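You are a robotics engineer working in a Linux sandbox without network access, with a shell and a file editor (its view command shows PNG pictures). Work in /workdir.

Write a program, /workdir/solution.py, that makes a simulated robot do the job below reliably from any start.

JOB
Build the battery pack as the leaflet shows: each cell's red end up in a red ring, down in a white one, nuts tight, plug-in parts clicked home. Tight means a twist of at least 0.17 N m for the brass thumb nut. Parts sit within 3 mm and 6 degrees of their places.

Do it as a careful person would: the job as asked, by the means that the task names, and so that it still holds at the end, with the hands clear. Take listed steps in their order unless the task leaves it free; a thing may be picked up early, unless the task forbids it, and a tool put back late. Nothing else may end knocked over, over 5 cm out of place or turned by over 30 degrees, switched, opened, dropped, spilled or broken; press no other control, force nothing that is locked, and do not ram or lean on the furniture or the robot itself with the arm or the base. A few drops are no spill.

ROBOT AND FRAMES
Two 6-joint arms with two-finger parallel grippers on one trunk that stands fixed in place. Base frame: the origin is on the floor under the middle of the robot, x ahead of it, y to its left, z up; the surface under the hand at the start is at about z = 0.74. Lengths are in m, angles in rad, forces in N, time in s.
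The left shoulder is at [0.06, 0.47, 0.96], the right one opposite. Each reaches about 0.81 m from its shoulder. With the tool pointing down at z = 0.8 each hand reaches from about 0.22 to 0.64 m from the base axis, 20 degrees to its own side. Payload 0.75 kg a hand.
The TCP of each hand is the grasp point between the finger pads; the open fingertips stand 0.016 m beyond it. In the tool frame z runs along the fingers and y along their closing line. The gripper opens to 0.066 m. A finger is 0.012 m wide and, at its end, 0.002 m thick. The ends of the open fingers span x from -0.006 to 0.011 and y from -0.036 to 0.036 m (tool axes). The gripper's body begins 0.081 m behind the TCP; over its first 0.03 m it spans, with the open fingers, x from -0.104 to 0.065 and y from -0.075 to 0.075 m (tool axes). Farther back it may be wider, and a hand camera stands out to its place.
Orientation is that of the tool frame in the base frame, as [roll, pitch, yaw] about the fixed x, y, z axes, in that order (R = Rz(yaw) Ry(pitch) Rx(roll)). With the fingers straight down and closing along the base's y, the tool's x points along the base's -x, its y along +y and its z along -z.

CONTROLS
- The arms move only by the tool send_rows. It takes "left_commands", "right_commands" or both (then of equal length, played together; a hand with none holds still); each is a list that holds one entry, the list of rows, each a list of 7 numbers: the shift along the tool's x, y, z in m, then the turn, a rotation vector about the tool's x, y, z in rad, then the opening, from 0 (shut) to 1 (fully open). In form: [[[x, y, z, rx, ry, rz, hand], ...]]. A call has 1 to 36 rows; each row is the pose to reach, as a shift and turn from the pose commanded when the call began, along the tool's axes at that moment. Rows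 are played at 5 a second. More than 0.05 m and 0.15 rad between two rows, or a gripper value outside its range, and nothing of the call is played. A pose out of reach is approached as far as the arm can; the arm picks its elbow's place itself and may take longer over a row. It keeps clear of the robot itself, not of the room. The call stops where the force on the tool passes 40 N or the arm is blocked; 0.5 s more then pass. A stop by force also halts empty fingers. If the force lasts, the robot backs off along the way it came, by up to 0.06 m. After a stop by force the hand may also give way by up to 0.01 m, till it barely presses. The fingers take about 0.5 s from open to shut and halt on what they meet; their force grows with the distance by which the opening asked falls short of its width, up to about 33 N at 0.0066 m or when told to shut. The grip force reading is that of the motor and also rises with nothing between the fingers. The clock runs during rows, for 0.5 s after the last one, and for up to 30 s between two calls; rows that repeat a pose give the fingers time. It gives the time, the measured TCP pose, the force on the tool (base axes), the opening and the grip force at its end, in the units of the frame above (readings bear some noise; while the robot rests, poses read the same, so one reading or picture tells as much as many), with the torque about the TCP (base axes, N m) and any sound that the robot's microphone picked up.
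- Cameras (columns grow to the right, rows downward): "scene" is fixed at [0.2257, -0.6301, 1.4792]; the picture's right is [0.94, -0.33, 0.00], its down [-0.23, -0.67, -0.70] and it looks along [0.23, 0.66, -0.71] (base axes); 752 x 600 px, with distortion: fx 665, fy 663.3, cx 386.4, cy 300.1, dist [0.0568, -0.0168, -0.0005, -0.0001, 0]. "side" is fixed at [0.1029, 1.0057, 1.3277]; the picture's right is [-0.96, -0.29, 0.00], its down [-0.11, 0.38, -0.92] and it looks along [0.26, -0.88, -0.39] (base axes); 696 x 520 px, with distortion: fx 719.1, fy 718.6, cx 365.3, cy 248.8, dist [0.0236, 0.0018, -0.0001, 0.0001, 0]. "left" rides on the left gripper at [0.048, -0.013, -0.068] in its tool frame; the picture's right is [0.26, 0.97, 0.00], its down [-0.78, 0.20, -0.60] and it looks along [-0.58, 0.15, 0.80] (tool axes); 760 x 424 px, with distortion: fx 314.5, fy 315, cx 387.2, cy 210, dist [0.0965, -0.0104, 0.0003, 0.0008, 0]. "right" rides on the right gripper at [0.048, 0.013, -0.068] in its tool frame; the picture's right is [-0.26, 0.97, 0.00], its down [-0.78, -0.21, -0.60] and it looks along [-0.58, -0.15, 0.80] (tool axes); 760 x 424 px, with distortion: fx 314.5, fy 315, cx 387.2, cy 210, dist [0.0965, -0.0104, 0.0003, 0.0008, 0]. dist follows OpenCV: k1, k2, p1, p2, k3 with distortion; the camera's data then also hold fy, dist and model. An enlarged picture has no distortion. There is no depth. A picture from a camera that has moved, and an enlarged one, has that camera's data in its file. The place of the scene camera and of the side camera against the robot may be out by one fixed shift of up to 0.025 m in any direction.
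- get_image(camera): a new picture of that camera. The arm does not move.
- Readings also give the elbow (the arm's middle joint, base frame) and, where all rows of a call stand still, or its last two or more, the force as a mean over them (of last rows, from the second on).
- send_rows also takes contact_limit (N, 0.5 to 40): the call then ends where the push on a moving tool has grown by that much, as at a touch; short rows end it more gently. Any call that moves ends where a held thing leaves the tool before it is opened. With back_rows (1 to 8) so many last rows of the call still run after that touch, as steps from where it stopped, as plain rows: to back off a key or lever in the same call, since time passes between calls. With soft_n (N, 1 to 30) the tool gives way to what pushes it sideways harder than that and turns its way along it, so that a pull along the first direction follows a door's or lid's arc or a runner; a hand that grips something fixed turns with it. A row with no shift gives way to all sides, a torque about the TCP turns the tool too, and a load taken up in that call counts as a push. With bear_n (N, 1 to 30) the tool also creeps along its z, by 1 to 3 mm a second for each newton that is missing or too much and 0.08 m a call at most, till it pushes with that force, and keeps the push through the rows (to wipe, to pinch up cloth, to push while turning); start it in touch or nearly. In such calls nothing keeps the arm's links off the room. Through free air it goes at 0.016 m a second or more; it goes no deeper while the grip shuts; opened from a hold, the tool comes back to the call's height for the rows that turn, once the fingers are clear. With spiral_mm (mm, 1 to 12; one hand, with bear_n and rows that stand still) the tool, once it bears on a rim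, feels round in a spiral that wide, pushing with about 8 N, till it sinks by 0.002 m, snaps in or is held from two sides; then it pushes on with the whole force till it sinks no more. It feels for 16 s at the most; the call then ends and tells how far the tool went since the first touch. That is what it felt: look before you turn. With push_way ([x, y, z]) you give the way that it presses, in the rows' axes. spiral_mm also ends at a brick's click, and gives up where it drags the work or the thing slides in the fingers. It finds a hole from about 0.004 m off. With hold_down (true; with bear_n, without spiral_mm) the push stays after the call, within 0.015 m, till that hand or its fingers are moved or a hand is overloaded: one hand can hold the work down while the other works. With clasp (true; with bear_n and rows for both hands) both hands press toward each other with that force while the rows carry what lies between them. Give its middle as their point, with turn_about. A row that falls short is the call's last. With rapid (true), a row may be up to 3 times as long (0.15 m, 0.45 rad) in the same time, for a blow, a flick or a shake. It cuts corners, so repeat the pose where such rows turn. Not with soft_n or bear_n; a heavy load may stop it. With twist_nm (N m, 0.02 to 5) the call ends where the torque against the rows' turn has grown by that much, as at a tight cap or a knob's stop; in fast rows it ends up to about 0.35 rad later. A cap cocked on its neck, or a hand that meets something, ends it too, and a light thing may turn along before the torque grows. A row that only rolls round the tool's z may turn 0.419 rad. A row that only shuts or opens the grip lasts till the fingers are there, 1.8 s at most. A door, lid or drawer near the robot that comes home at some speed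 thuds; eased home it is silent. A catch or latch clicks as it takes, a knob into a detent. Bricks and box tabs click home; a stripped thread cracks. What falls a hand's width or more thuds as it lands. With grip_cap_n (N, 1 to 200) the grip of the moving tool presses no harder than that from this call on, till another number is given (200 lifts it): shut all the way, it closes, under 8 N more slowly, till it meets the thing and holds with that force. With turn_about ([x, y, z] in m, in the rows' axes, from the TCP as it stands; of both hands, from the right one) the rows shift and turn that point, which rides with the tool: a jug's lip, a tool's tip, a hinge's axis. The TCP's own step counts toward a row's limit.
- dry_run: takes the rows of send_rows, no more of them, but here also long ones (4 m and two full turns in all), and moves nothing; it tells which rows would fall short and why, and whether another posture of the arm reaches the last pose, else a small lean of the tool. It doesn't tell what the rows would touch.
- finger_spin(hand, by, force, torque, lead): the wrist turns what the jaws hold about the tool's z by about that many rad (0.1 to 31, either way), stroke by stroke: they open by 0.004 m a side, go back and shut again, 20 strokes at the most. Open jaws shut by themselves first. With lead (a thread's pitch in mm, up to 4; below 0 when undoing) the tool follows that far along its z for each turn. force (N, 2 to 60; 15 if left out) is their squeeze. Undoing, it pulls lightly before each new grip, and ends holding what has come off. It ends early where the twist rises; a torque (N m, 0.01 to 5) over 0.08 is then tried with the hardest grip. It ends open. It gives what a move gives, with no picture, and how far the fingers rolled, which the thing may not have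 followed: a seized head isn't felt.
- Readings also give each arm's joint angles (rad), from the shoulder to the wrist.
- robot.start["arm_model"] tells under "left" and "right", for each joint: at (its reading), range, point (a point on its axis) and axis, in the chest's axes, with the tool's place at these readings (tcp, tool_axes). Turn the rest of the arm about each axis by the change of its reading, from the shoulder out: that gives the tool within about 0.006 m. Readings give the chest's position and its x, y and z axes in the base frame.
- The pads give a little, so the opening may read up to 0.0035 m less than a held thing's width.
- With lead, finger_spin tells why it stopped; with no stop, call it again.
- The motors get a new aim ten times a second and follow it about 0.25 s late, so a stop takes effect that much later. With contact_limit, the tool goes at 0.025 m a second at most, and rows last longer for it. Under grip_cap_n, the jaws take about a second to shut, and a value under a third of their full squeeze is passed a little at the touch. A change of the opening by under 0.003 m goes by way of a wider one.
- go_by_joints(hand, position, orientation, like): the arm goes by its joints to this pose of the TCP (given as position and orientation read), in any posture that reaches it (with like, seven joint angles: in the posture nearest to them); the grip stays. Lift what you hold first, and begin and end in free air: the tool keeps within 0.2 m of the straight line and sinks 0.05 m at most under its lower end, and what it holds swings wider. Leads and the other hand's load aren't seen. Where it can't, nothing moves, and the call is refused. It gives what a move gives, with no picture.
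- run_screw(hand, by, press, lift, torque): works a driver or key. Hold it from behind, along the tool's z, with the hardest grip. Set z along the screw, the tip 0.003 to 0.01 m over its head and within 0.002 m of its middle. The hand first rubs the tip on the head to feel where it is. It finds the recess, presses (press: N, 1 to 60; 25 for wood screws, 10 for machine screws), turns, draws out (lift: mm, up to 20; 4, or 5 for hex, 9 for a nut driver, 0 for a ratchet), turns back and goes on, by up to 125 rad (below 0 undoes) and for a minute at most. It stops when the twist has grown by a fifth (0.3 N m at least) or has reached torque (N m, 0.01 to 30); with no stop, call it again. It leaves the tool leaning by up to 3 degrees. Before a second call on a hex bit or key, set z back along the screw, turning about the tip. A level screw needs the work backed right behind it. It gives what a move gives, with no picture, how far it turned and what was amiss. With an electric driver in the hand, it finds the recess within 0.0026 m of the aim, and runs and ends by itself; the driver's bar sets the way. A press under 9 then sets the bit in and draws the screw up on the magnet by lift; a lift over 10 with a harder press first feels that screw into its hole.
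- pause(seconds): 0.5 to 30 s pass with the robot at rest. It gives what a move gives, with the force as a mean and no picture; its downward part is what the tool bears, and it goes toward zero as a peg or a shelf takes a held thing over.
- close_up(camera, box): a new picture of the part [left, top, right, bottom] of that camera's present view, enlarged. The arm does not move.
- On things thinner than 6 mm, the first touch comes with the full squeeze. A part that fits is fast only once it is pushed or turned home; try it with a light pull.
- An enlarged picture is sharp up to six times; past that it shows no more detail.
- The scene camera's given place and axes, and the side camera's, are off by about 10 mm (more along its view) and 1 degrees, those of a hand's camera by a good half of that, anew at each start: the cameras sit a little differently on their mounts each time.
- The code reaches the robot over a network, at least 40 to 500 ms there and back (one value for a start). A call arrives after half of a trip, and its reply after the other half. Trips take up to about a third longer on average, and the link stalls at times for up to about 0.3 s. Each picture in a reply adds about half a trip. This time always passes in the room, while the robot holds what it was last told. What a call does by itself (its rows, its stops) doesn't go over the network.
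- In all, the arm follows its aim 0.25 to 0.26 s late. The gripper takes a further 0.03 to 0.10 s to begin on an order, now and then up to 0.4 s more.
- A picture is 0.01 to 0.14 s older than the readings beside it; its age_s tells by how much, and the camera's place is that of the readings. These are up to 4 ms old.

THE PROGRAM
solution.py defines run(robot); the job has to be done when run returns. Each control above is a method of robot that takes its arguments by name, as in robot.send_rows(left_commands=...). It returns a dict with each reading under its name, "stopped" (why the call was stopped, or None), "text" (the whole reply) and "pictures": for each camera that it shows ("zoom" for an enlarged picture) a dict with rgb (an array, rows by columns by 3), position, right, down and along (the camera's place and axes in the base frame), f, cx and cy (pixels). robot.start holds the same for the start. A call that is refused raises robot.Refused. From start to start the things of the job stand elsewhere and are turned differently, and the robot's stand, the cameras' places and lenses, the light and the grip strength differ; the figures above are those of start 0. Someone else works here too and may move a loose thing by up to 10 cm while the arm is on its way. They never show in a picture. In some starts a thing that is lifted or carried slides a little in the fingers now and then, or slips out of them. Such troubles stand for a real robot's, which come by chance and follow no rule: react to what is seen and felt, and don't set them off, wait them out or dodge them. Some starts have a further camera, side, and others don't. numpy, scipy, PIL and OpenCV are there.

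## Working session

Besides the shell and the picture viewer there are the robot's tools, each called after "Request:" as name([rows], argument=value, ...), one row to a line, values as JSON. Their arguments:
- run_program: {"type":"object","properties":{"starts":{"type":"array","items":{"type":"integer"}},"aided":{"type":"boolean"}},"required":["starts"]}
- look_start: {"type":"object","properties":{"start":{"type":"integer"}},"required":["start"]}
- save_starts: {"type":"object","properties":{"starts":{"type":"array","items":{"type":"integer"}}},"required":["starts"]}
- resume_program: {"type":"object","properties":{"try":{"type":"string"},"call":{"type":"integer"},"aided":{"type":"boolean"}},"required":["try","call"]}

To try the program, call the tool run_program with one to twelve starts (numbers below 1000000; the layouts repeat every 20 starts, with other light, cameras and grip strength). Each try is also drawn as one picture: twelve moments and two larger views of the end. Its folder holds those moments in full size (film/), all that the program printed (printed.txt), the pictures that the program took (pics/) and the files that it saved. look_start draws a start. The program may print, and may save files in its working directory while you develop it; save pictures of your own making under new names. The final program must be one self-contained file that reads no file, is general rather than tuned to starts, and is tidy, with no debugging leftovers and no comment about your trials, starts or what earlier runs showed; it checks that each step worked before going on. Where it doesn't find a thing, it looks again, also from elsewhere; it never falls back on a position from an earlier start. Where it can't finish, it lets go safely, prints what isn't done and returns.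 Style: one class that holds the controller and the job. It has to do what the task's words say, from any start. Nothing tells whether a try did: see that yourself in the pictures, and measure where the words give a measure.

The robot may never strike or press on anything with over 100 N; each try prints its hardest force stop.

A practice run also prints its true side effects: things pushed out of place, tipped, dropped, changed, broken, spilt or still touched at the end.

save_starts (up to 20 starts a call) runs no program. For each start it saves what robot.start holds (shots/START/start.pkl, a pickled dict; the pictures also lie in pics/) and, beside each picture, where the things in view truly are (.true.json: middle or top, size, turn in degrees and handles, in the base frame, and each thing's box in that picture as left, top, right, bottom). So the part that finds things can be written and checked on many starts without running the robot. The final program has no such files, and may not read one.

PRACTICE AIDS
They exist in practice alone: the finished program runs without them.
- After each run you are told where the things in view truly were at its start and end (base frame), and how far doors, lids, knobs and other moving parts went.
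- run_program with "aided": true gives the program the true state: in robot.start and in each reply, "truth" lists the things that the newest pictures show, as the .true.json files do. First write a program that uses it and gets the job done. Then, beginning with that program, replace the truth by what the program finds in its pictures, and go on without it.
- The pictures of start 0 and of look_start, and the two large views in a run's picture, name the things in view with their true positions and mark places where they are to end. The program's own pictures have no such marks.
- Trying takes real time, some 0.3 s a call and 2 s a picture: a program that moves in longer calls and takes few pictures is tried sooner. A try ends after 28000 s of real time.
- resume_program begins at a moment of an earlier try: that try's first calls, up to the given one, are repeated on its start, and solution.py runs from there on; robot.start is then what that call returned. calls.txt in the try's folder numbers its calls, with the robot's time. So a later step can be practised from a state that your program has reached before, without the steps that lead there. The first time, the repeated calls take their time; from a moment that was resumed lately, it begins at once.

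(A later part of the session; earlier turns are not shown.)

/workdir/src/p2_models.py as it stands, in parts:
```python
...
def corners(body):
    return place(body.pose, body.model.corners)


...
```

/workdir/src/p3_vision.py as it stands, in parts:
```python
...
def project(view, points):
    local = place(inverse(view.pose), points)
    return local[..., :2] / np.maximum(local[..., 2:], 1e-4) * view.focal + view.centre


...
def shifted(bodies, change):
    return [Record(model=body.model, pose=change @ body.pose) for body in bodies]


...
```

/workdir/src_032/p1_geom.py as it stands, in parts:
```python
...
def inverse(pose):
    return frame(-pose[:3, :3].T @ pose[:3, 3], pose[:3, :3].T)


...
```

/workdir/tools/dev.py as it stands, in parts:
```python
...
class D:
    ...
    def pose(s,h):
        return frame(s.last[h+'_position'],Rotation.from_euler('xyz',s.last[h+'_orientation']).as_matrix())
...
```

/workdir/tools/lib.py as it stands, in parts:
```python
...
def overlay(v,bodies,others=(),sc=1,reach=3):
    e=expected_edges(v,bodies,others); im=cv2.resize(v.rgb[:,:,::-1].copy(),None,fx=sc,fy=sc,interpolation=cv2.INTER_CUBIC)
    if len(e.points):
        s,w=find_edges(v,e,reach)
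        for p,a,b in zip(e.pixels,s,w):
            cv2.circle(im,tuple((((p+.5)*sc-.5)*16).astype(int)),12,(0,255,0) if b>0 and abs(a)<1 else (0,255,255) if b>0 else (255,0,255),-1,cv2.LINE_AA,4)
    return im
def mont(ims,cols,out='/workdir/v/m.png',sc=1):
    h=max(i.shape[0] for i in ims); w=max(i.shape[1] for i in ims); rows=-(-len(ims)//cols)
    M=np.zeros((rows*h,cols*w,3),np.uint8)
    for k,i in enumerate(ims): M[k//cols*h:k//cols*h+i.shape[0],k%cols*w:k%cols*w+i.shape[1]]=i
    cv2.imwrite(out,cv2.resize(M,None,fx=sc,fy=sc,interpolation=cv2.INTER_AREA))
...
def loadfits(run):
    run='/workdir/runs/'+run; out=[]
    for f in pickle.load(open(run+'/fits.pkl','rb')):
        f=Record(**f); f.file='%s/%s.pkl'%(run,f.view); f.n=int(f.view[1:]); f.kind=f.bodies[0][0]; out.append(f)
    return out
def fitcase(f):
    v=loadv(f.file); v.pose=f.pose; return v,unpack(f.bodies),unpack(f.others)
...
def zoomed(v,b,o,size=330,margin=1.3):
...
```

View /workdir/v/m.png

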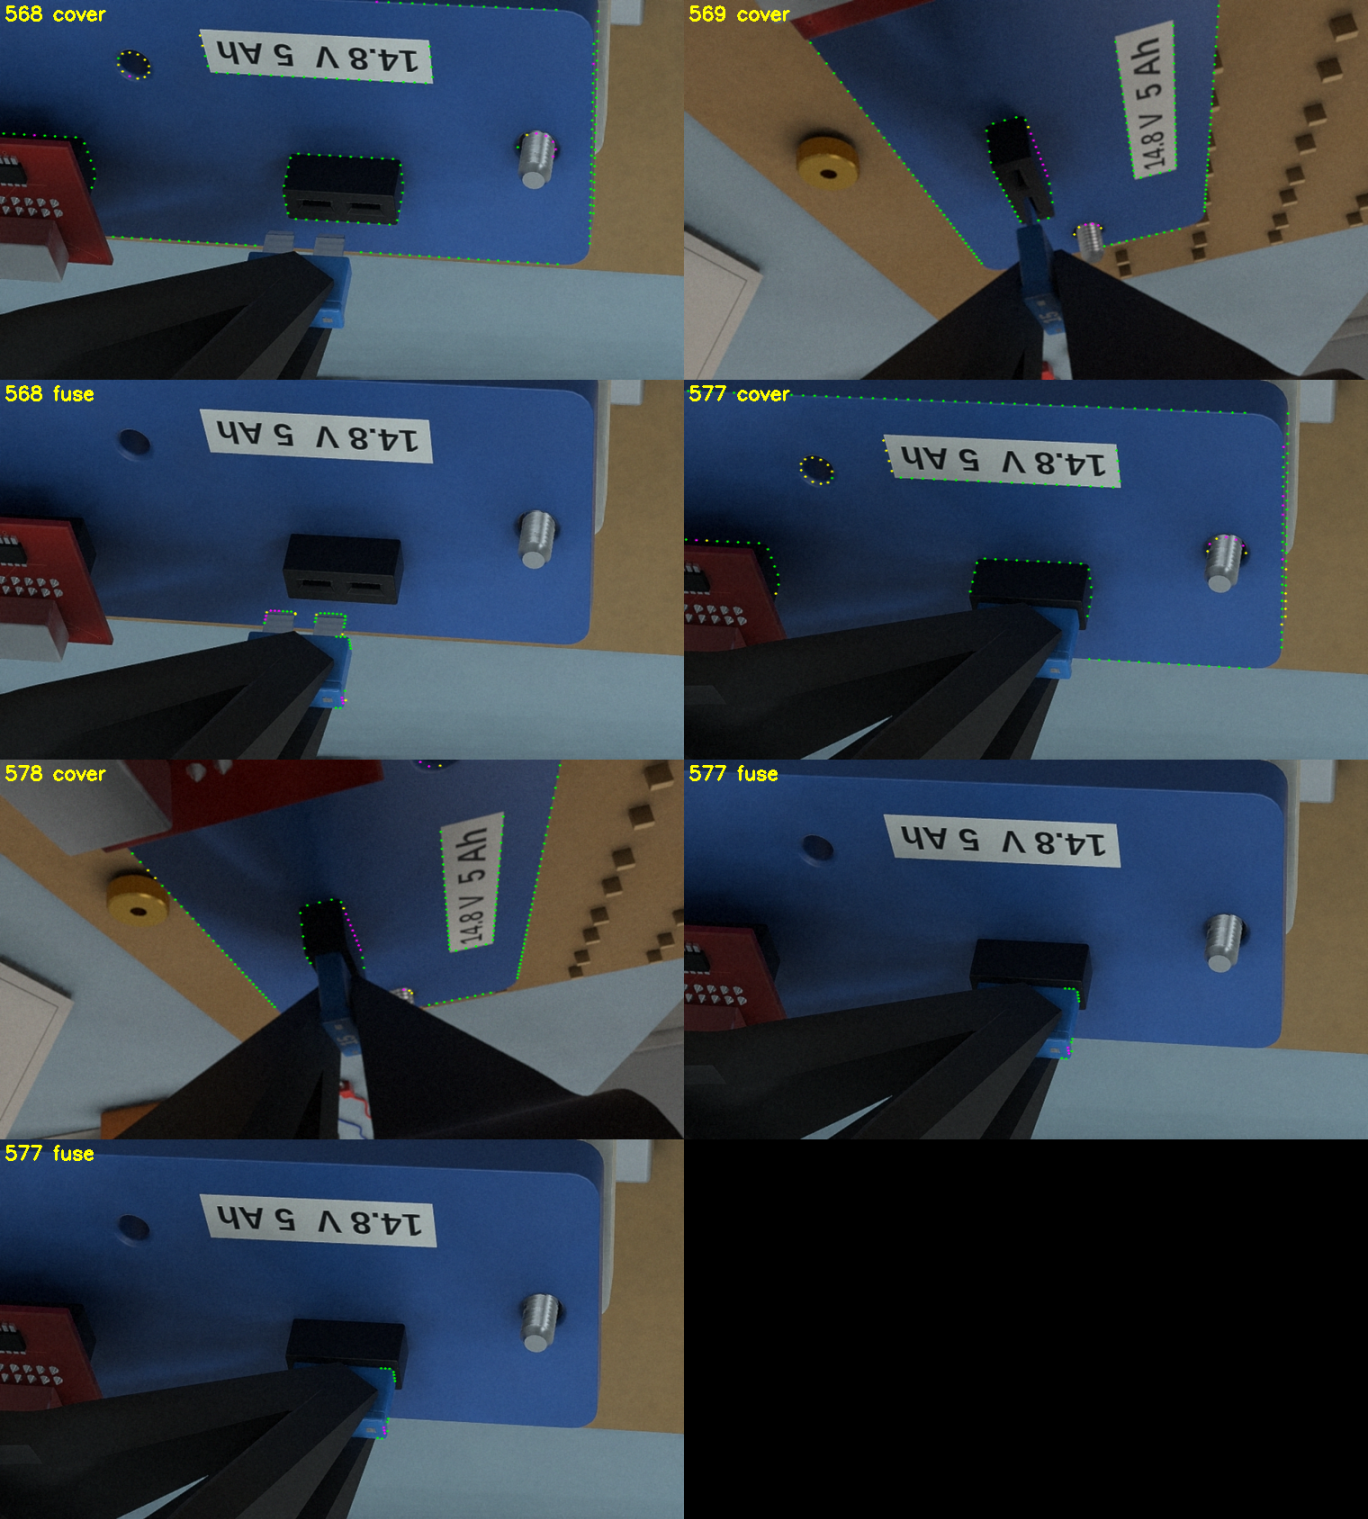

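```bash
cd /workdir; cat > tools/t.py <<'EOF'
exec(open('/workdir/tools/lib.py').read())
ims=[]
for f in loadfits('036_start4'):
    if f.n in(568,577) and f.kind=='fuse' and f.doubt is None:
        v,b,o=fitcase(f); bb=shifted(b,f.result['change']); cover=[x for x in o if x.kind=='cover'][0]
        print(f.n,(inverse(cover.pose)@bb[0].pose)[:3,3]/MM, cover.pose[:3,3]/MM, v.pose[:3,3]/MM, v.pose[:3,2])
        v.usable[:]=255
        ims.append(zoomed(v,bb,o,500,2.2)); 
        p=project(v,np.concatenate([corners(x) for x in bb])); 
        ims.append(overlay(v,[cover],bb)[:500,100:600])
mont(ims,2)
EOF
python3 tools/t.py
```

```text
568 [-31.56   6.03  25.75] [503.93 -55.49 835.8 ] [ 298.02   45.65 1057.73] [ 0.91 -0.11 -0.4 ]
577 [-36.85   8.3   10.49] [504.33 -54.83 835.8 ] [ 298.85   49.31 1052.49] [ 0.91 -0.12 -0.4 ]
577 [-36.87   8.3   10.47] [504.33 -54.83 835.8 ] [ 298.85   49.31 1052.49] [ 0.91 -0.12 -0.4 ]
```

View /workdir/v/m.png

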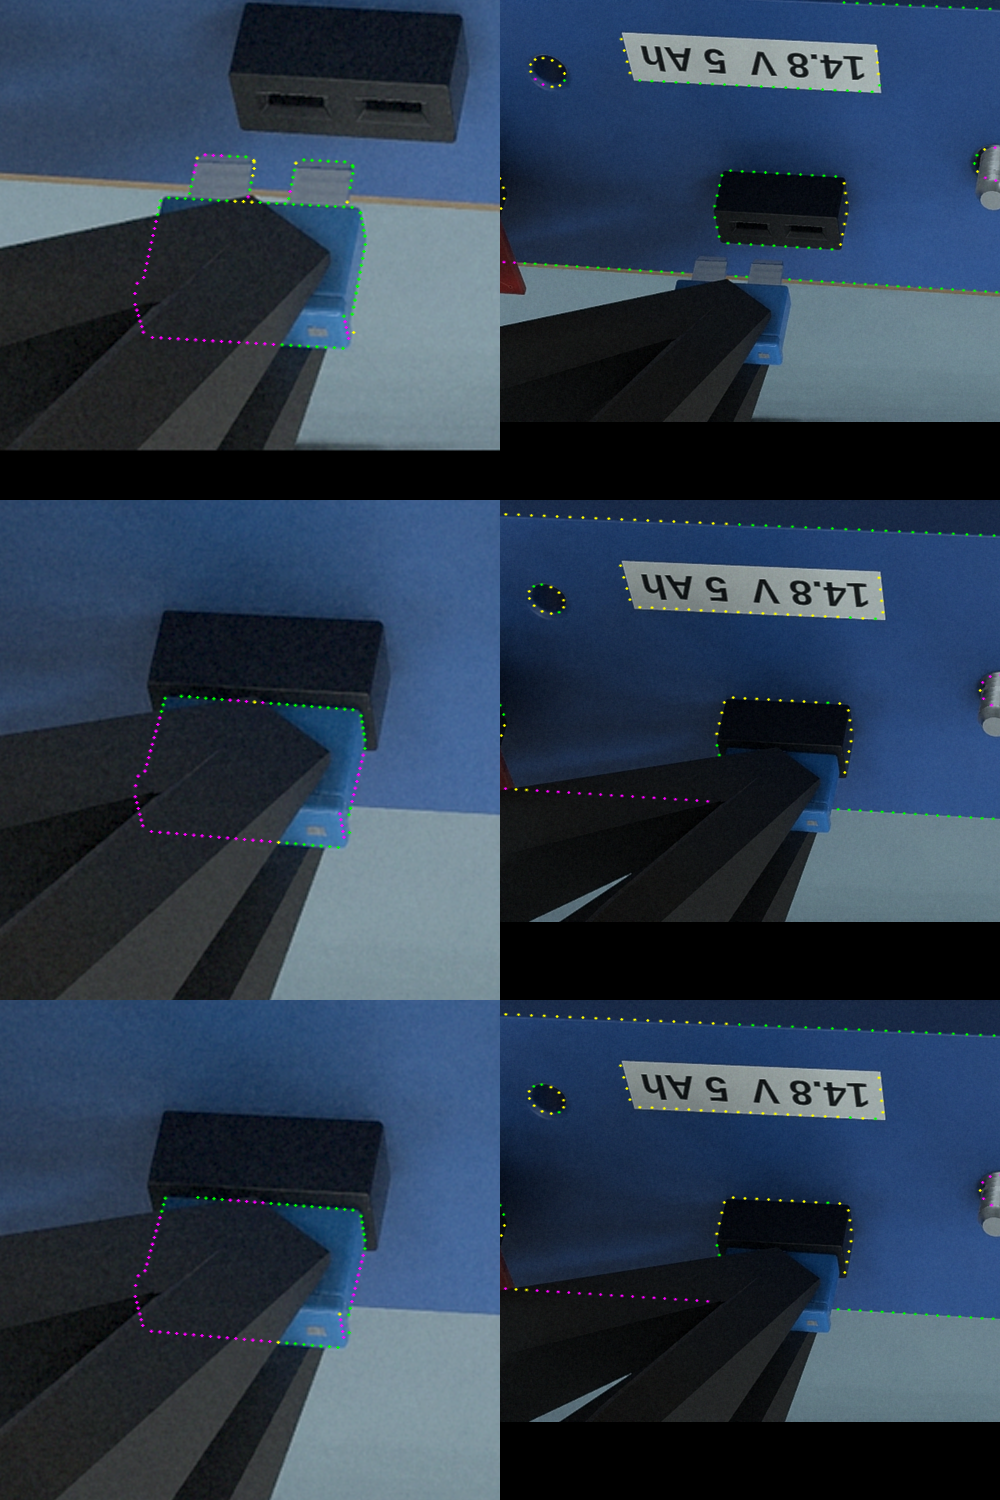

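```bash
cd /workdir; for d in runs/032_*; do echo -n "$d regrips $(grep -c REGRIP $d/log.txt) strokes $(grep -c STROKE $d/log.txt); "; done; echo; grep -E "REGRIP|STROKE|tighten" runs/032_start20/log.txt | sed -n '1,12p;52,75p' | cut -c1-200; cat > tools/t.py <<'EOF'
exec(open('/workdir/tools/lib.py').read())
np.set_printoptions(precision=1)
import re,collections
S=collections.defaultdict(list)
for run in sorted(glob.glob('runs/032_*')):
    T=pickle.load(open(run+'/trace.pkl','rb'))
    for side in('left','right'):
        t=[x for x in T if x['side']==side]; last=None
        for a,b,c in zip(t,t[1:],t[2:]):
            if len(a['path'])>=5 and len(b['path'])<5: last=b['sag']
            if len(b['path'])==2 and len(c['path'])>=7 and last is not None: S[side].append((c['sag']-last)*1e3)
for k,v in S.items(): print(k,len(v)); print(np.percentile(np.array(v),[1,10,50,90,99],axis=0))
EOF
python3 tools/t.py
```

```text
runs/032_start20 regrips 63 strokes 56; runs/032_start21 regrips 28 strokes 27; runs/032_start22 regrips 30 strokes 30; runs/032_start23 regrips 40 strokes 33; runs/032_start25 regrips 28 strokes 23; runs/032_start26 regrips 25 strokes 25; runs/032_start27 regrips 0 strokes 0; runs/032_start28 regrips 33 strokes 28; runs/032_start29 regrips 0 strokes 0; runs/032_start30 regrips 0 strokes 0; runs/032_start31 regrips 27 strokes 24; runs/032_start32 regrips 32 strokes 28; 
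575 t1211 tighten left 0.24 33.0 0.92
583 t1230 REGRIP height 5.58 miss [1.9 0.7 1.3] holder [505.5 -46.7] -89.08 sag [ -0.7 -12.6 -23.   -1.3  12.    5.2]
586 t1239 REGRIP height 5.67 miss [ 0.2 -1.2 -0.5] holder [504.9 -46.4] -88.97 sag [ -0.3 -17.2 -13.3  -3.1   0.9   2.1]
588 t1246 STROKE [ -2.1   0.1  -0.1   0.    0.5 -90.3] [-15.8, 12.0, 2.1] [0.06, -0.22, 0.07] 33.4 {} None
591 t1252 REGRIP height 5.4 miss [0.8 0.5 0.6] holder [504.8 -45.5] -88.64 sag [ -1.3 -11.3 -21.1  -0.4   9.    3.9]
593 t1258 STROKE [ -2.3  -0.2  -0.3   0.1   0.3 -90.9] [-15.9, 12.7, 0.9] [-0.12, -0.24, 0.15] 33.2 {} None
596 t1265 REGRIP height 5.2 miss [ 1.2 -0.6 -1.2] holder [504.2 -44.9] -88.15 sag [ -1.8 -12.4 -18.2   0.7   3.5  -0.7]
598 t1271 STROKE [ -1.9  -1.   -0.3  -0.1  -0.2 -90.4] [-13.2, 10.4, 1.9] [-0.11, -0.16, 0.14] 33.0 {} None
601 t1277 REGRIP height 4.83 miss [-1.1  0.9 -0.3] holder [504.  -44.8] -87.86 sag [ -0.4  -7.7 -30.3   2.5  15.2   3.7]
603 t1284 STROKE [ -0.9  -0.7  -0.2   0.2   0.  -91. ] [-12.3, 9.1, 1.4] [0.01, -0.22, 0.13] 33.4 {} None
606 t1290 REGRIP height 4.59 miss [ 0.1 -1.4 -1. ] holder [504.1 -44.9] -87.79 sag [ -1.7  -8.9 -30.7  -0.9  14.9   9.1]
608 t1296 STROKE [ -1.3  -0.4  -0.6   0.5   0.1 -91.2] [-15.4, 10.8, 0.2] [-0.03, -0.28, 0.11] 33.2 {} None
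709 t1556 REGRIP height -0.1 miss [ 0.5 -0.7 -0.8] holder [501.3 -40.4] -84.11 sag [ -2.4 -19.   -7.1   4.   -1.5  -3.1]
711 t1564 STROKE [ -1.2  -0.4  -0.8  -0.    0.4 -89.4] [-10.0, 7.7, -0.2] [-0.06, -0.22, 0.22] 32.7 {'twist_nm': 0.26} None
714 t1570 REGRIP height -0.16 miss [-1.8 -0.7 -0. ] holder [501.5 -40.2] -84.07 sag [  0.4 -16.1 -15.6  -3.2   0.8   3.8]
716 t1579 STROKE [ -1.7  -2.   -0.5  -0.5   0.1 -89.7] [-11.2, 7.0, 0.0] [-0.02, -0.24, 0.27] 33.4 {'twist_nm': 0.22} None
719 t1585 REGRIP height -0.26 miss [ 0.3  0.  -0.7] holder [501.  -39.7] -84.35 sag [ -1.1 -14.6 -17.2  -0.5   5.6   2.6]
721 t1594 STROKE [ -1.2  -0.5  -0.7  -0.2   0.5 -89.9] [-11.6, 7.1, 0.5] [-0.05, -0.25, 0.23] 32.7 {'twist_nm': 0.22} None
724 t1600 REGRIP height -0.11 miss [-0.1 -0.7 -0.5] holder [501.4 -40. ] -84.1 sag [  0.  -15.8 -16.   -6.    3.    7.9]
726 t1605 STROKE [ -2.8   0.3  -0.5  -0.2   0.5 -28.1] [-6.2, 8.0, 0.0] [-0.17, -0.01, -0.17] 33.0 {'twist_nm': 0.2} stopped in row 6 (left hand): the torque grew by the amount asked; the commanded po
728 t1611 tighten left 0.29 30.0 5.9
737 t1632 REGRIP height 0.09 miss [ 2.1 -0.4  1.4] holder [501.  -39.4] -83.21 sag [ -2.8 -17.8  -8.    3.4  -3.4  -0.4]
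740 t1641 REGRIP height 0.1 miss [-0.4  0.5 -1.2] holder [500.5 -39.7] -83.27 sag [ -1.9 -18.3  -9.9   0.9   2.6   2.2]
742 t1648 STROKE [ -0.3   0.5  -0.8  -0.4   0.2 -55.3] [5.4, -3.7, 4.5] [0.12, 0.25, -0.04] 33.2 {'twist_nm': 0.2} stopped in row 11 (left hand): the torque grew by the amount asked; the commanded pos
808 t1807 tighten right 0.67 12.0 81.23
816 t1824 REGRIP height 5.64 miss [ 3.4 -0.5  2.9] holder [501.4 -39.4] -83.87 sag [ -1.  -18.1 -11.7  -1.8   2.5   1.3]
819 t1834 REGRIP height 5.6 miss [-1.1  1.5  0.6] holder [501.6 -39. ] -83.9 sag [  0.2 -14.2 -19.3   1.    9.5   4.3]
821 t1841 STROKE [ -0.3   0.1  -0.5  -0.6   0.4 -90.3] [-10.9, -11.2, 0.4] [0.27, -0.1, 0.07] 33.3 {} None
824 t1847 REGRIP height 5.47 miss [0.1 0.7 0.7] holder [501.5 -39.2] -84.0 sag [ -0.8 -15.4 -16.7   1.4   5.9   0.6]
826 t1854 STROKE [ -0.3   0.1  -0.4  -0.4   0.2 -90.1] [-10.7, -9.2, 0.3] [0.26, -0.04, 0.05] 32.9 {} None
829 t1860 REGRIP height 5.32 miss [0.9 0.1 1.2] holder [501.2 -39.4] -84.21 sag [ -2.8 -13.8 -17.2   1.2   4.9  -3.8]
831 t1867 STROKE [  0.2   0.5  -0.2  -0.    0.1 -89.9] [-10.8, -9.9, 0.8] [0.28, 0.03, 0.07] 33.2 {} None
834 t1874 REGRIP height 5.0 miss [0.  2.8 0. ] holder [501.4 -39.1] -84.2 sag [ -0.4 -21.8  -4.4   1.5   0.6  -0.8]
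837 t1883 REGRIP height 4.99 miss [-0.3 -0.3  1. ] holder [501.8 -39.2] -84.18 sag [ -1.  -14.5 -15.6   0.5   6.8  -1.3]
839 t1891 STROKE [ -1.1  -0.9  -0.4  -0.7  -0.1 -90. ] [-14.5, -11.9, 1.6] [0.36, -0.04, 0.06] 33.3 {} None
842 t1896 REGRIP height 4.71 miss [ 0.6  1.2 -0.4] holder [501.  -39.5] -84.52 sag [ -1.7 -16.9 -13.4   0.4   4.2  -0.5]
left 195
[[ -6.6 -11.6 -22.1 -11.3 -15.3 -14.8]
 [ -3.6  -7.9 -12.4  -6.9  -8.6  -9.2]
 [ -0.5  -0.4  -2.1  -0.2   0.5  -1.2]
 [  2.9   4.9  11.2   7.    9.4   7.9]
 [  6.3  12.8  19.4  14.   15.6  13.5]]
right 281
[[-12.8  -8.  -19.3 -19.7 -15.1 -17. ]
 [ -4.8  -3.8  -9.2 -11.1  -7.9  -8.8]
 [ -0.5   0.5  -0.9  -1.7  -0.5   1.3]
 [  3.7   6.2   9.    6.4   8.1  11.2]
 [  6.6  13.6  19.7  14.5  14.7  19.9]]
```

```bash
cd /workdir; cat > tools/t.py <<'EOF'
exec(open('/workdir/tools/lib.py').read())
np.set_printoptions(precision=2)
F=[];W=[]
for run in sorted(glob.glob('runs/032_*')):
    T=pickle.load(open(run+'/trace.pkl','rb'))
    for side in('left','right'):
        t=[x for x in T if x['side']==side and x['free']]
        d=np.array([x['sag']+x['path'][-1]-x['end'] for x in t])*1e3
        for g in (1,.8,.6,.4,.25):
            est=np.zeros_like(d); e=d[0].copy()
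            for i in range(len(d)): est[i]=e; e=e+g*(d[i]-e)
            for i,x in enumerate(t):
                if i>3 and abs(x['F'][2])<5:
                    kind='fine' if len(x['path'])==2 else 'swing' if len(x['path'])==14 and len(t[i-1]['path'])==14 else 'long'
                    F.append((g,kind,d[i]-est[i]))
for kind in('fine','swing','long'):
    for g in (1,.8,.6,.4,.25):
        a=np.array([f[2] for f in F if f[0]==g and f[1]==kind]); print(kind,g,len(a),np.sqrt((a.clip(-25,25)**2).mean(0)))
EOF
python3 tools/t.py
```

```text
fine 1 2281 [1.3  2.85 5.03 4.02 5.18 4.54]
fine 0.8 2281 [1.32 2.72 4.84 3.9  4.96 4.4 ]
fine 0.6 2281 [1.39 2.76 4.83 3.87 4.84 4.37]
fine 0.4 2281 [1.6  2.96 5.03 3.95 4.79 4.46]
fine 0.25 2281 [1.85 3.16 5.29 4.14 4.83 4.64]
swing 1 296 [1.6  4.08 7.47 4.23 5.88 5.26]
swing 0.8 296 [1.46 3.74 6.92 3.84 5.47 4.77]
swing 0.6 296 [1.37 3.48 6.48 3.53 5.15 4.4 ]
swing 0.4 296 [1.3  3.3  6.12 3.26 4.89 4.12]
swing 0.25 296 [1.28 3.23 5.88 3.09 4.75 3.97]
long 1 2136 [3.63 9.4  8.64 6.02 6.85 6.88]
long 0.8 2136 [3.49 8.42 8.07 5.65 6.4  6.43]
long 0.6 2136 [3.39 7.66 7.63 5.39 6.12 6.07]
long 0.4 2136 [3.3  7.07 7.3  5.2  5.88 5.75]
long 0.25 2136 [3.23 6.73 7.17 5.06 5.72 5.51]
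```

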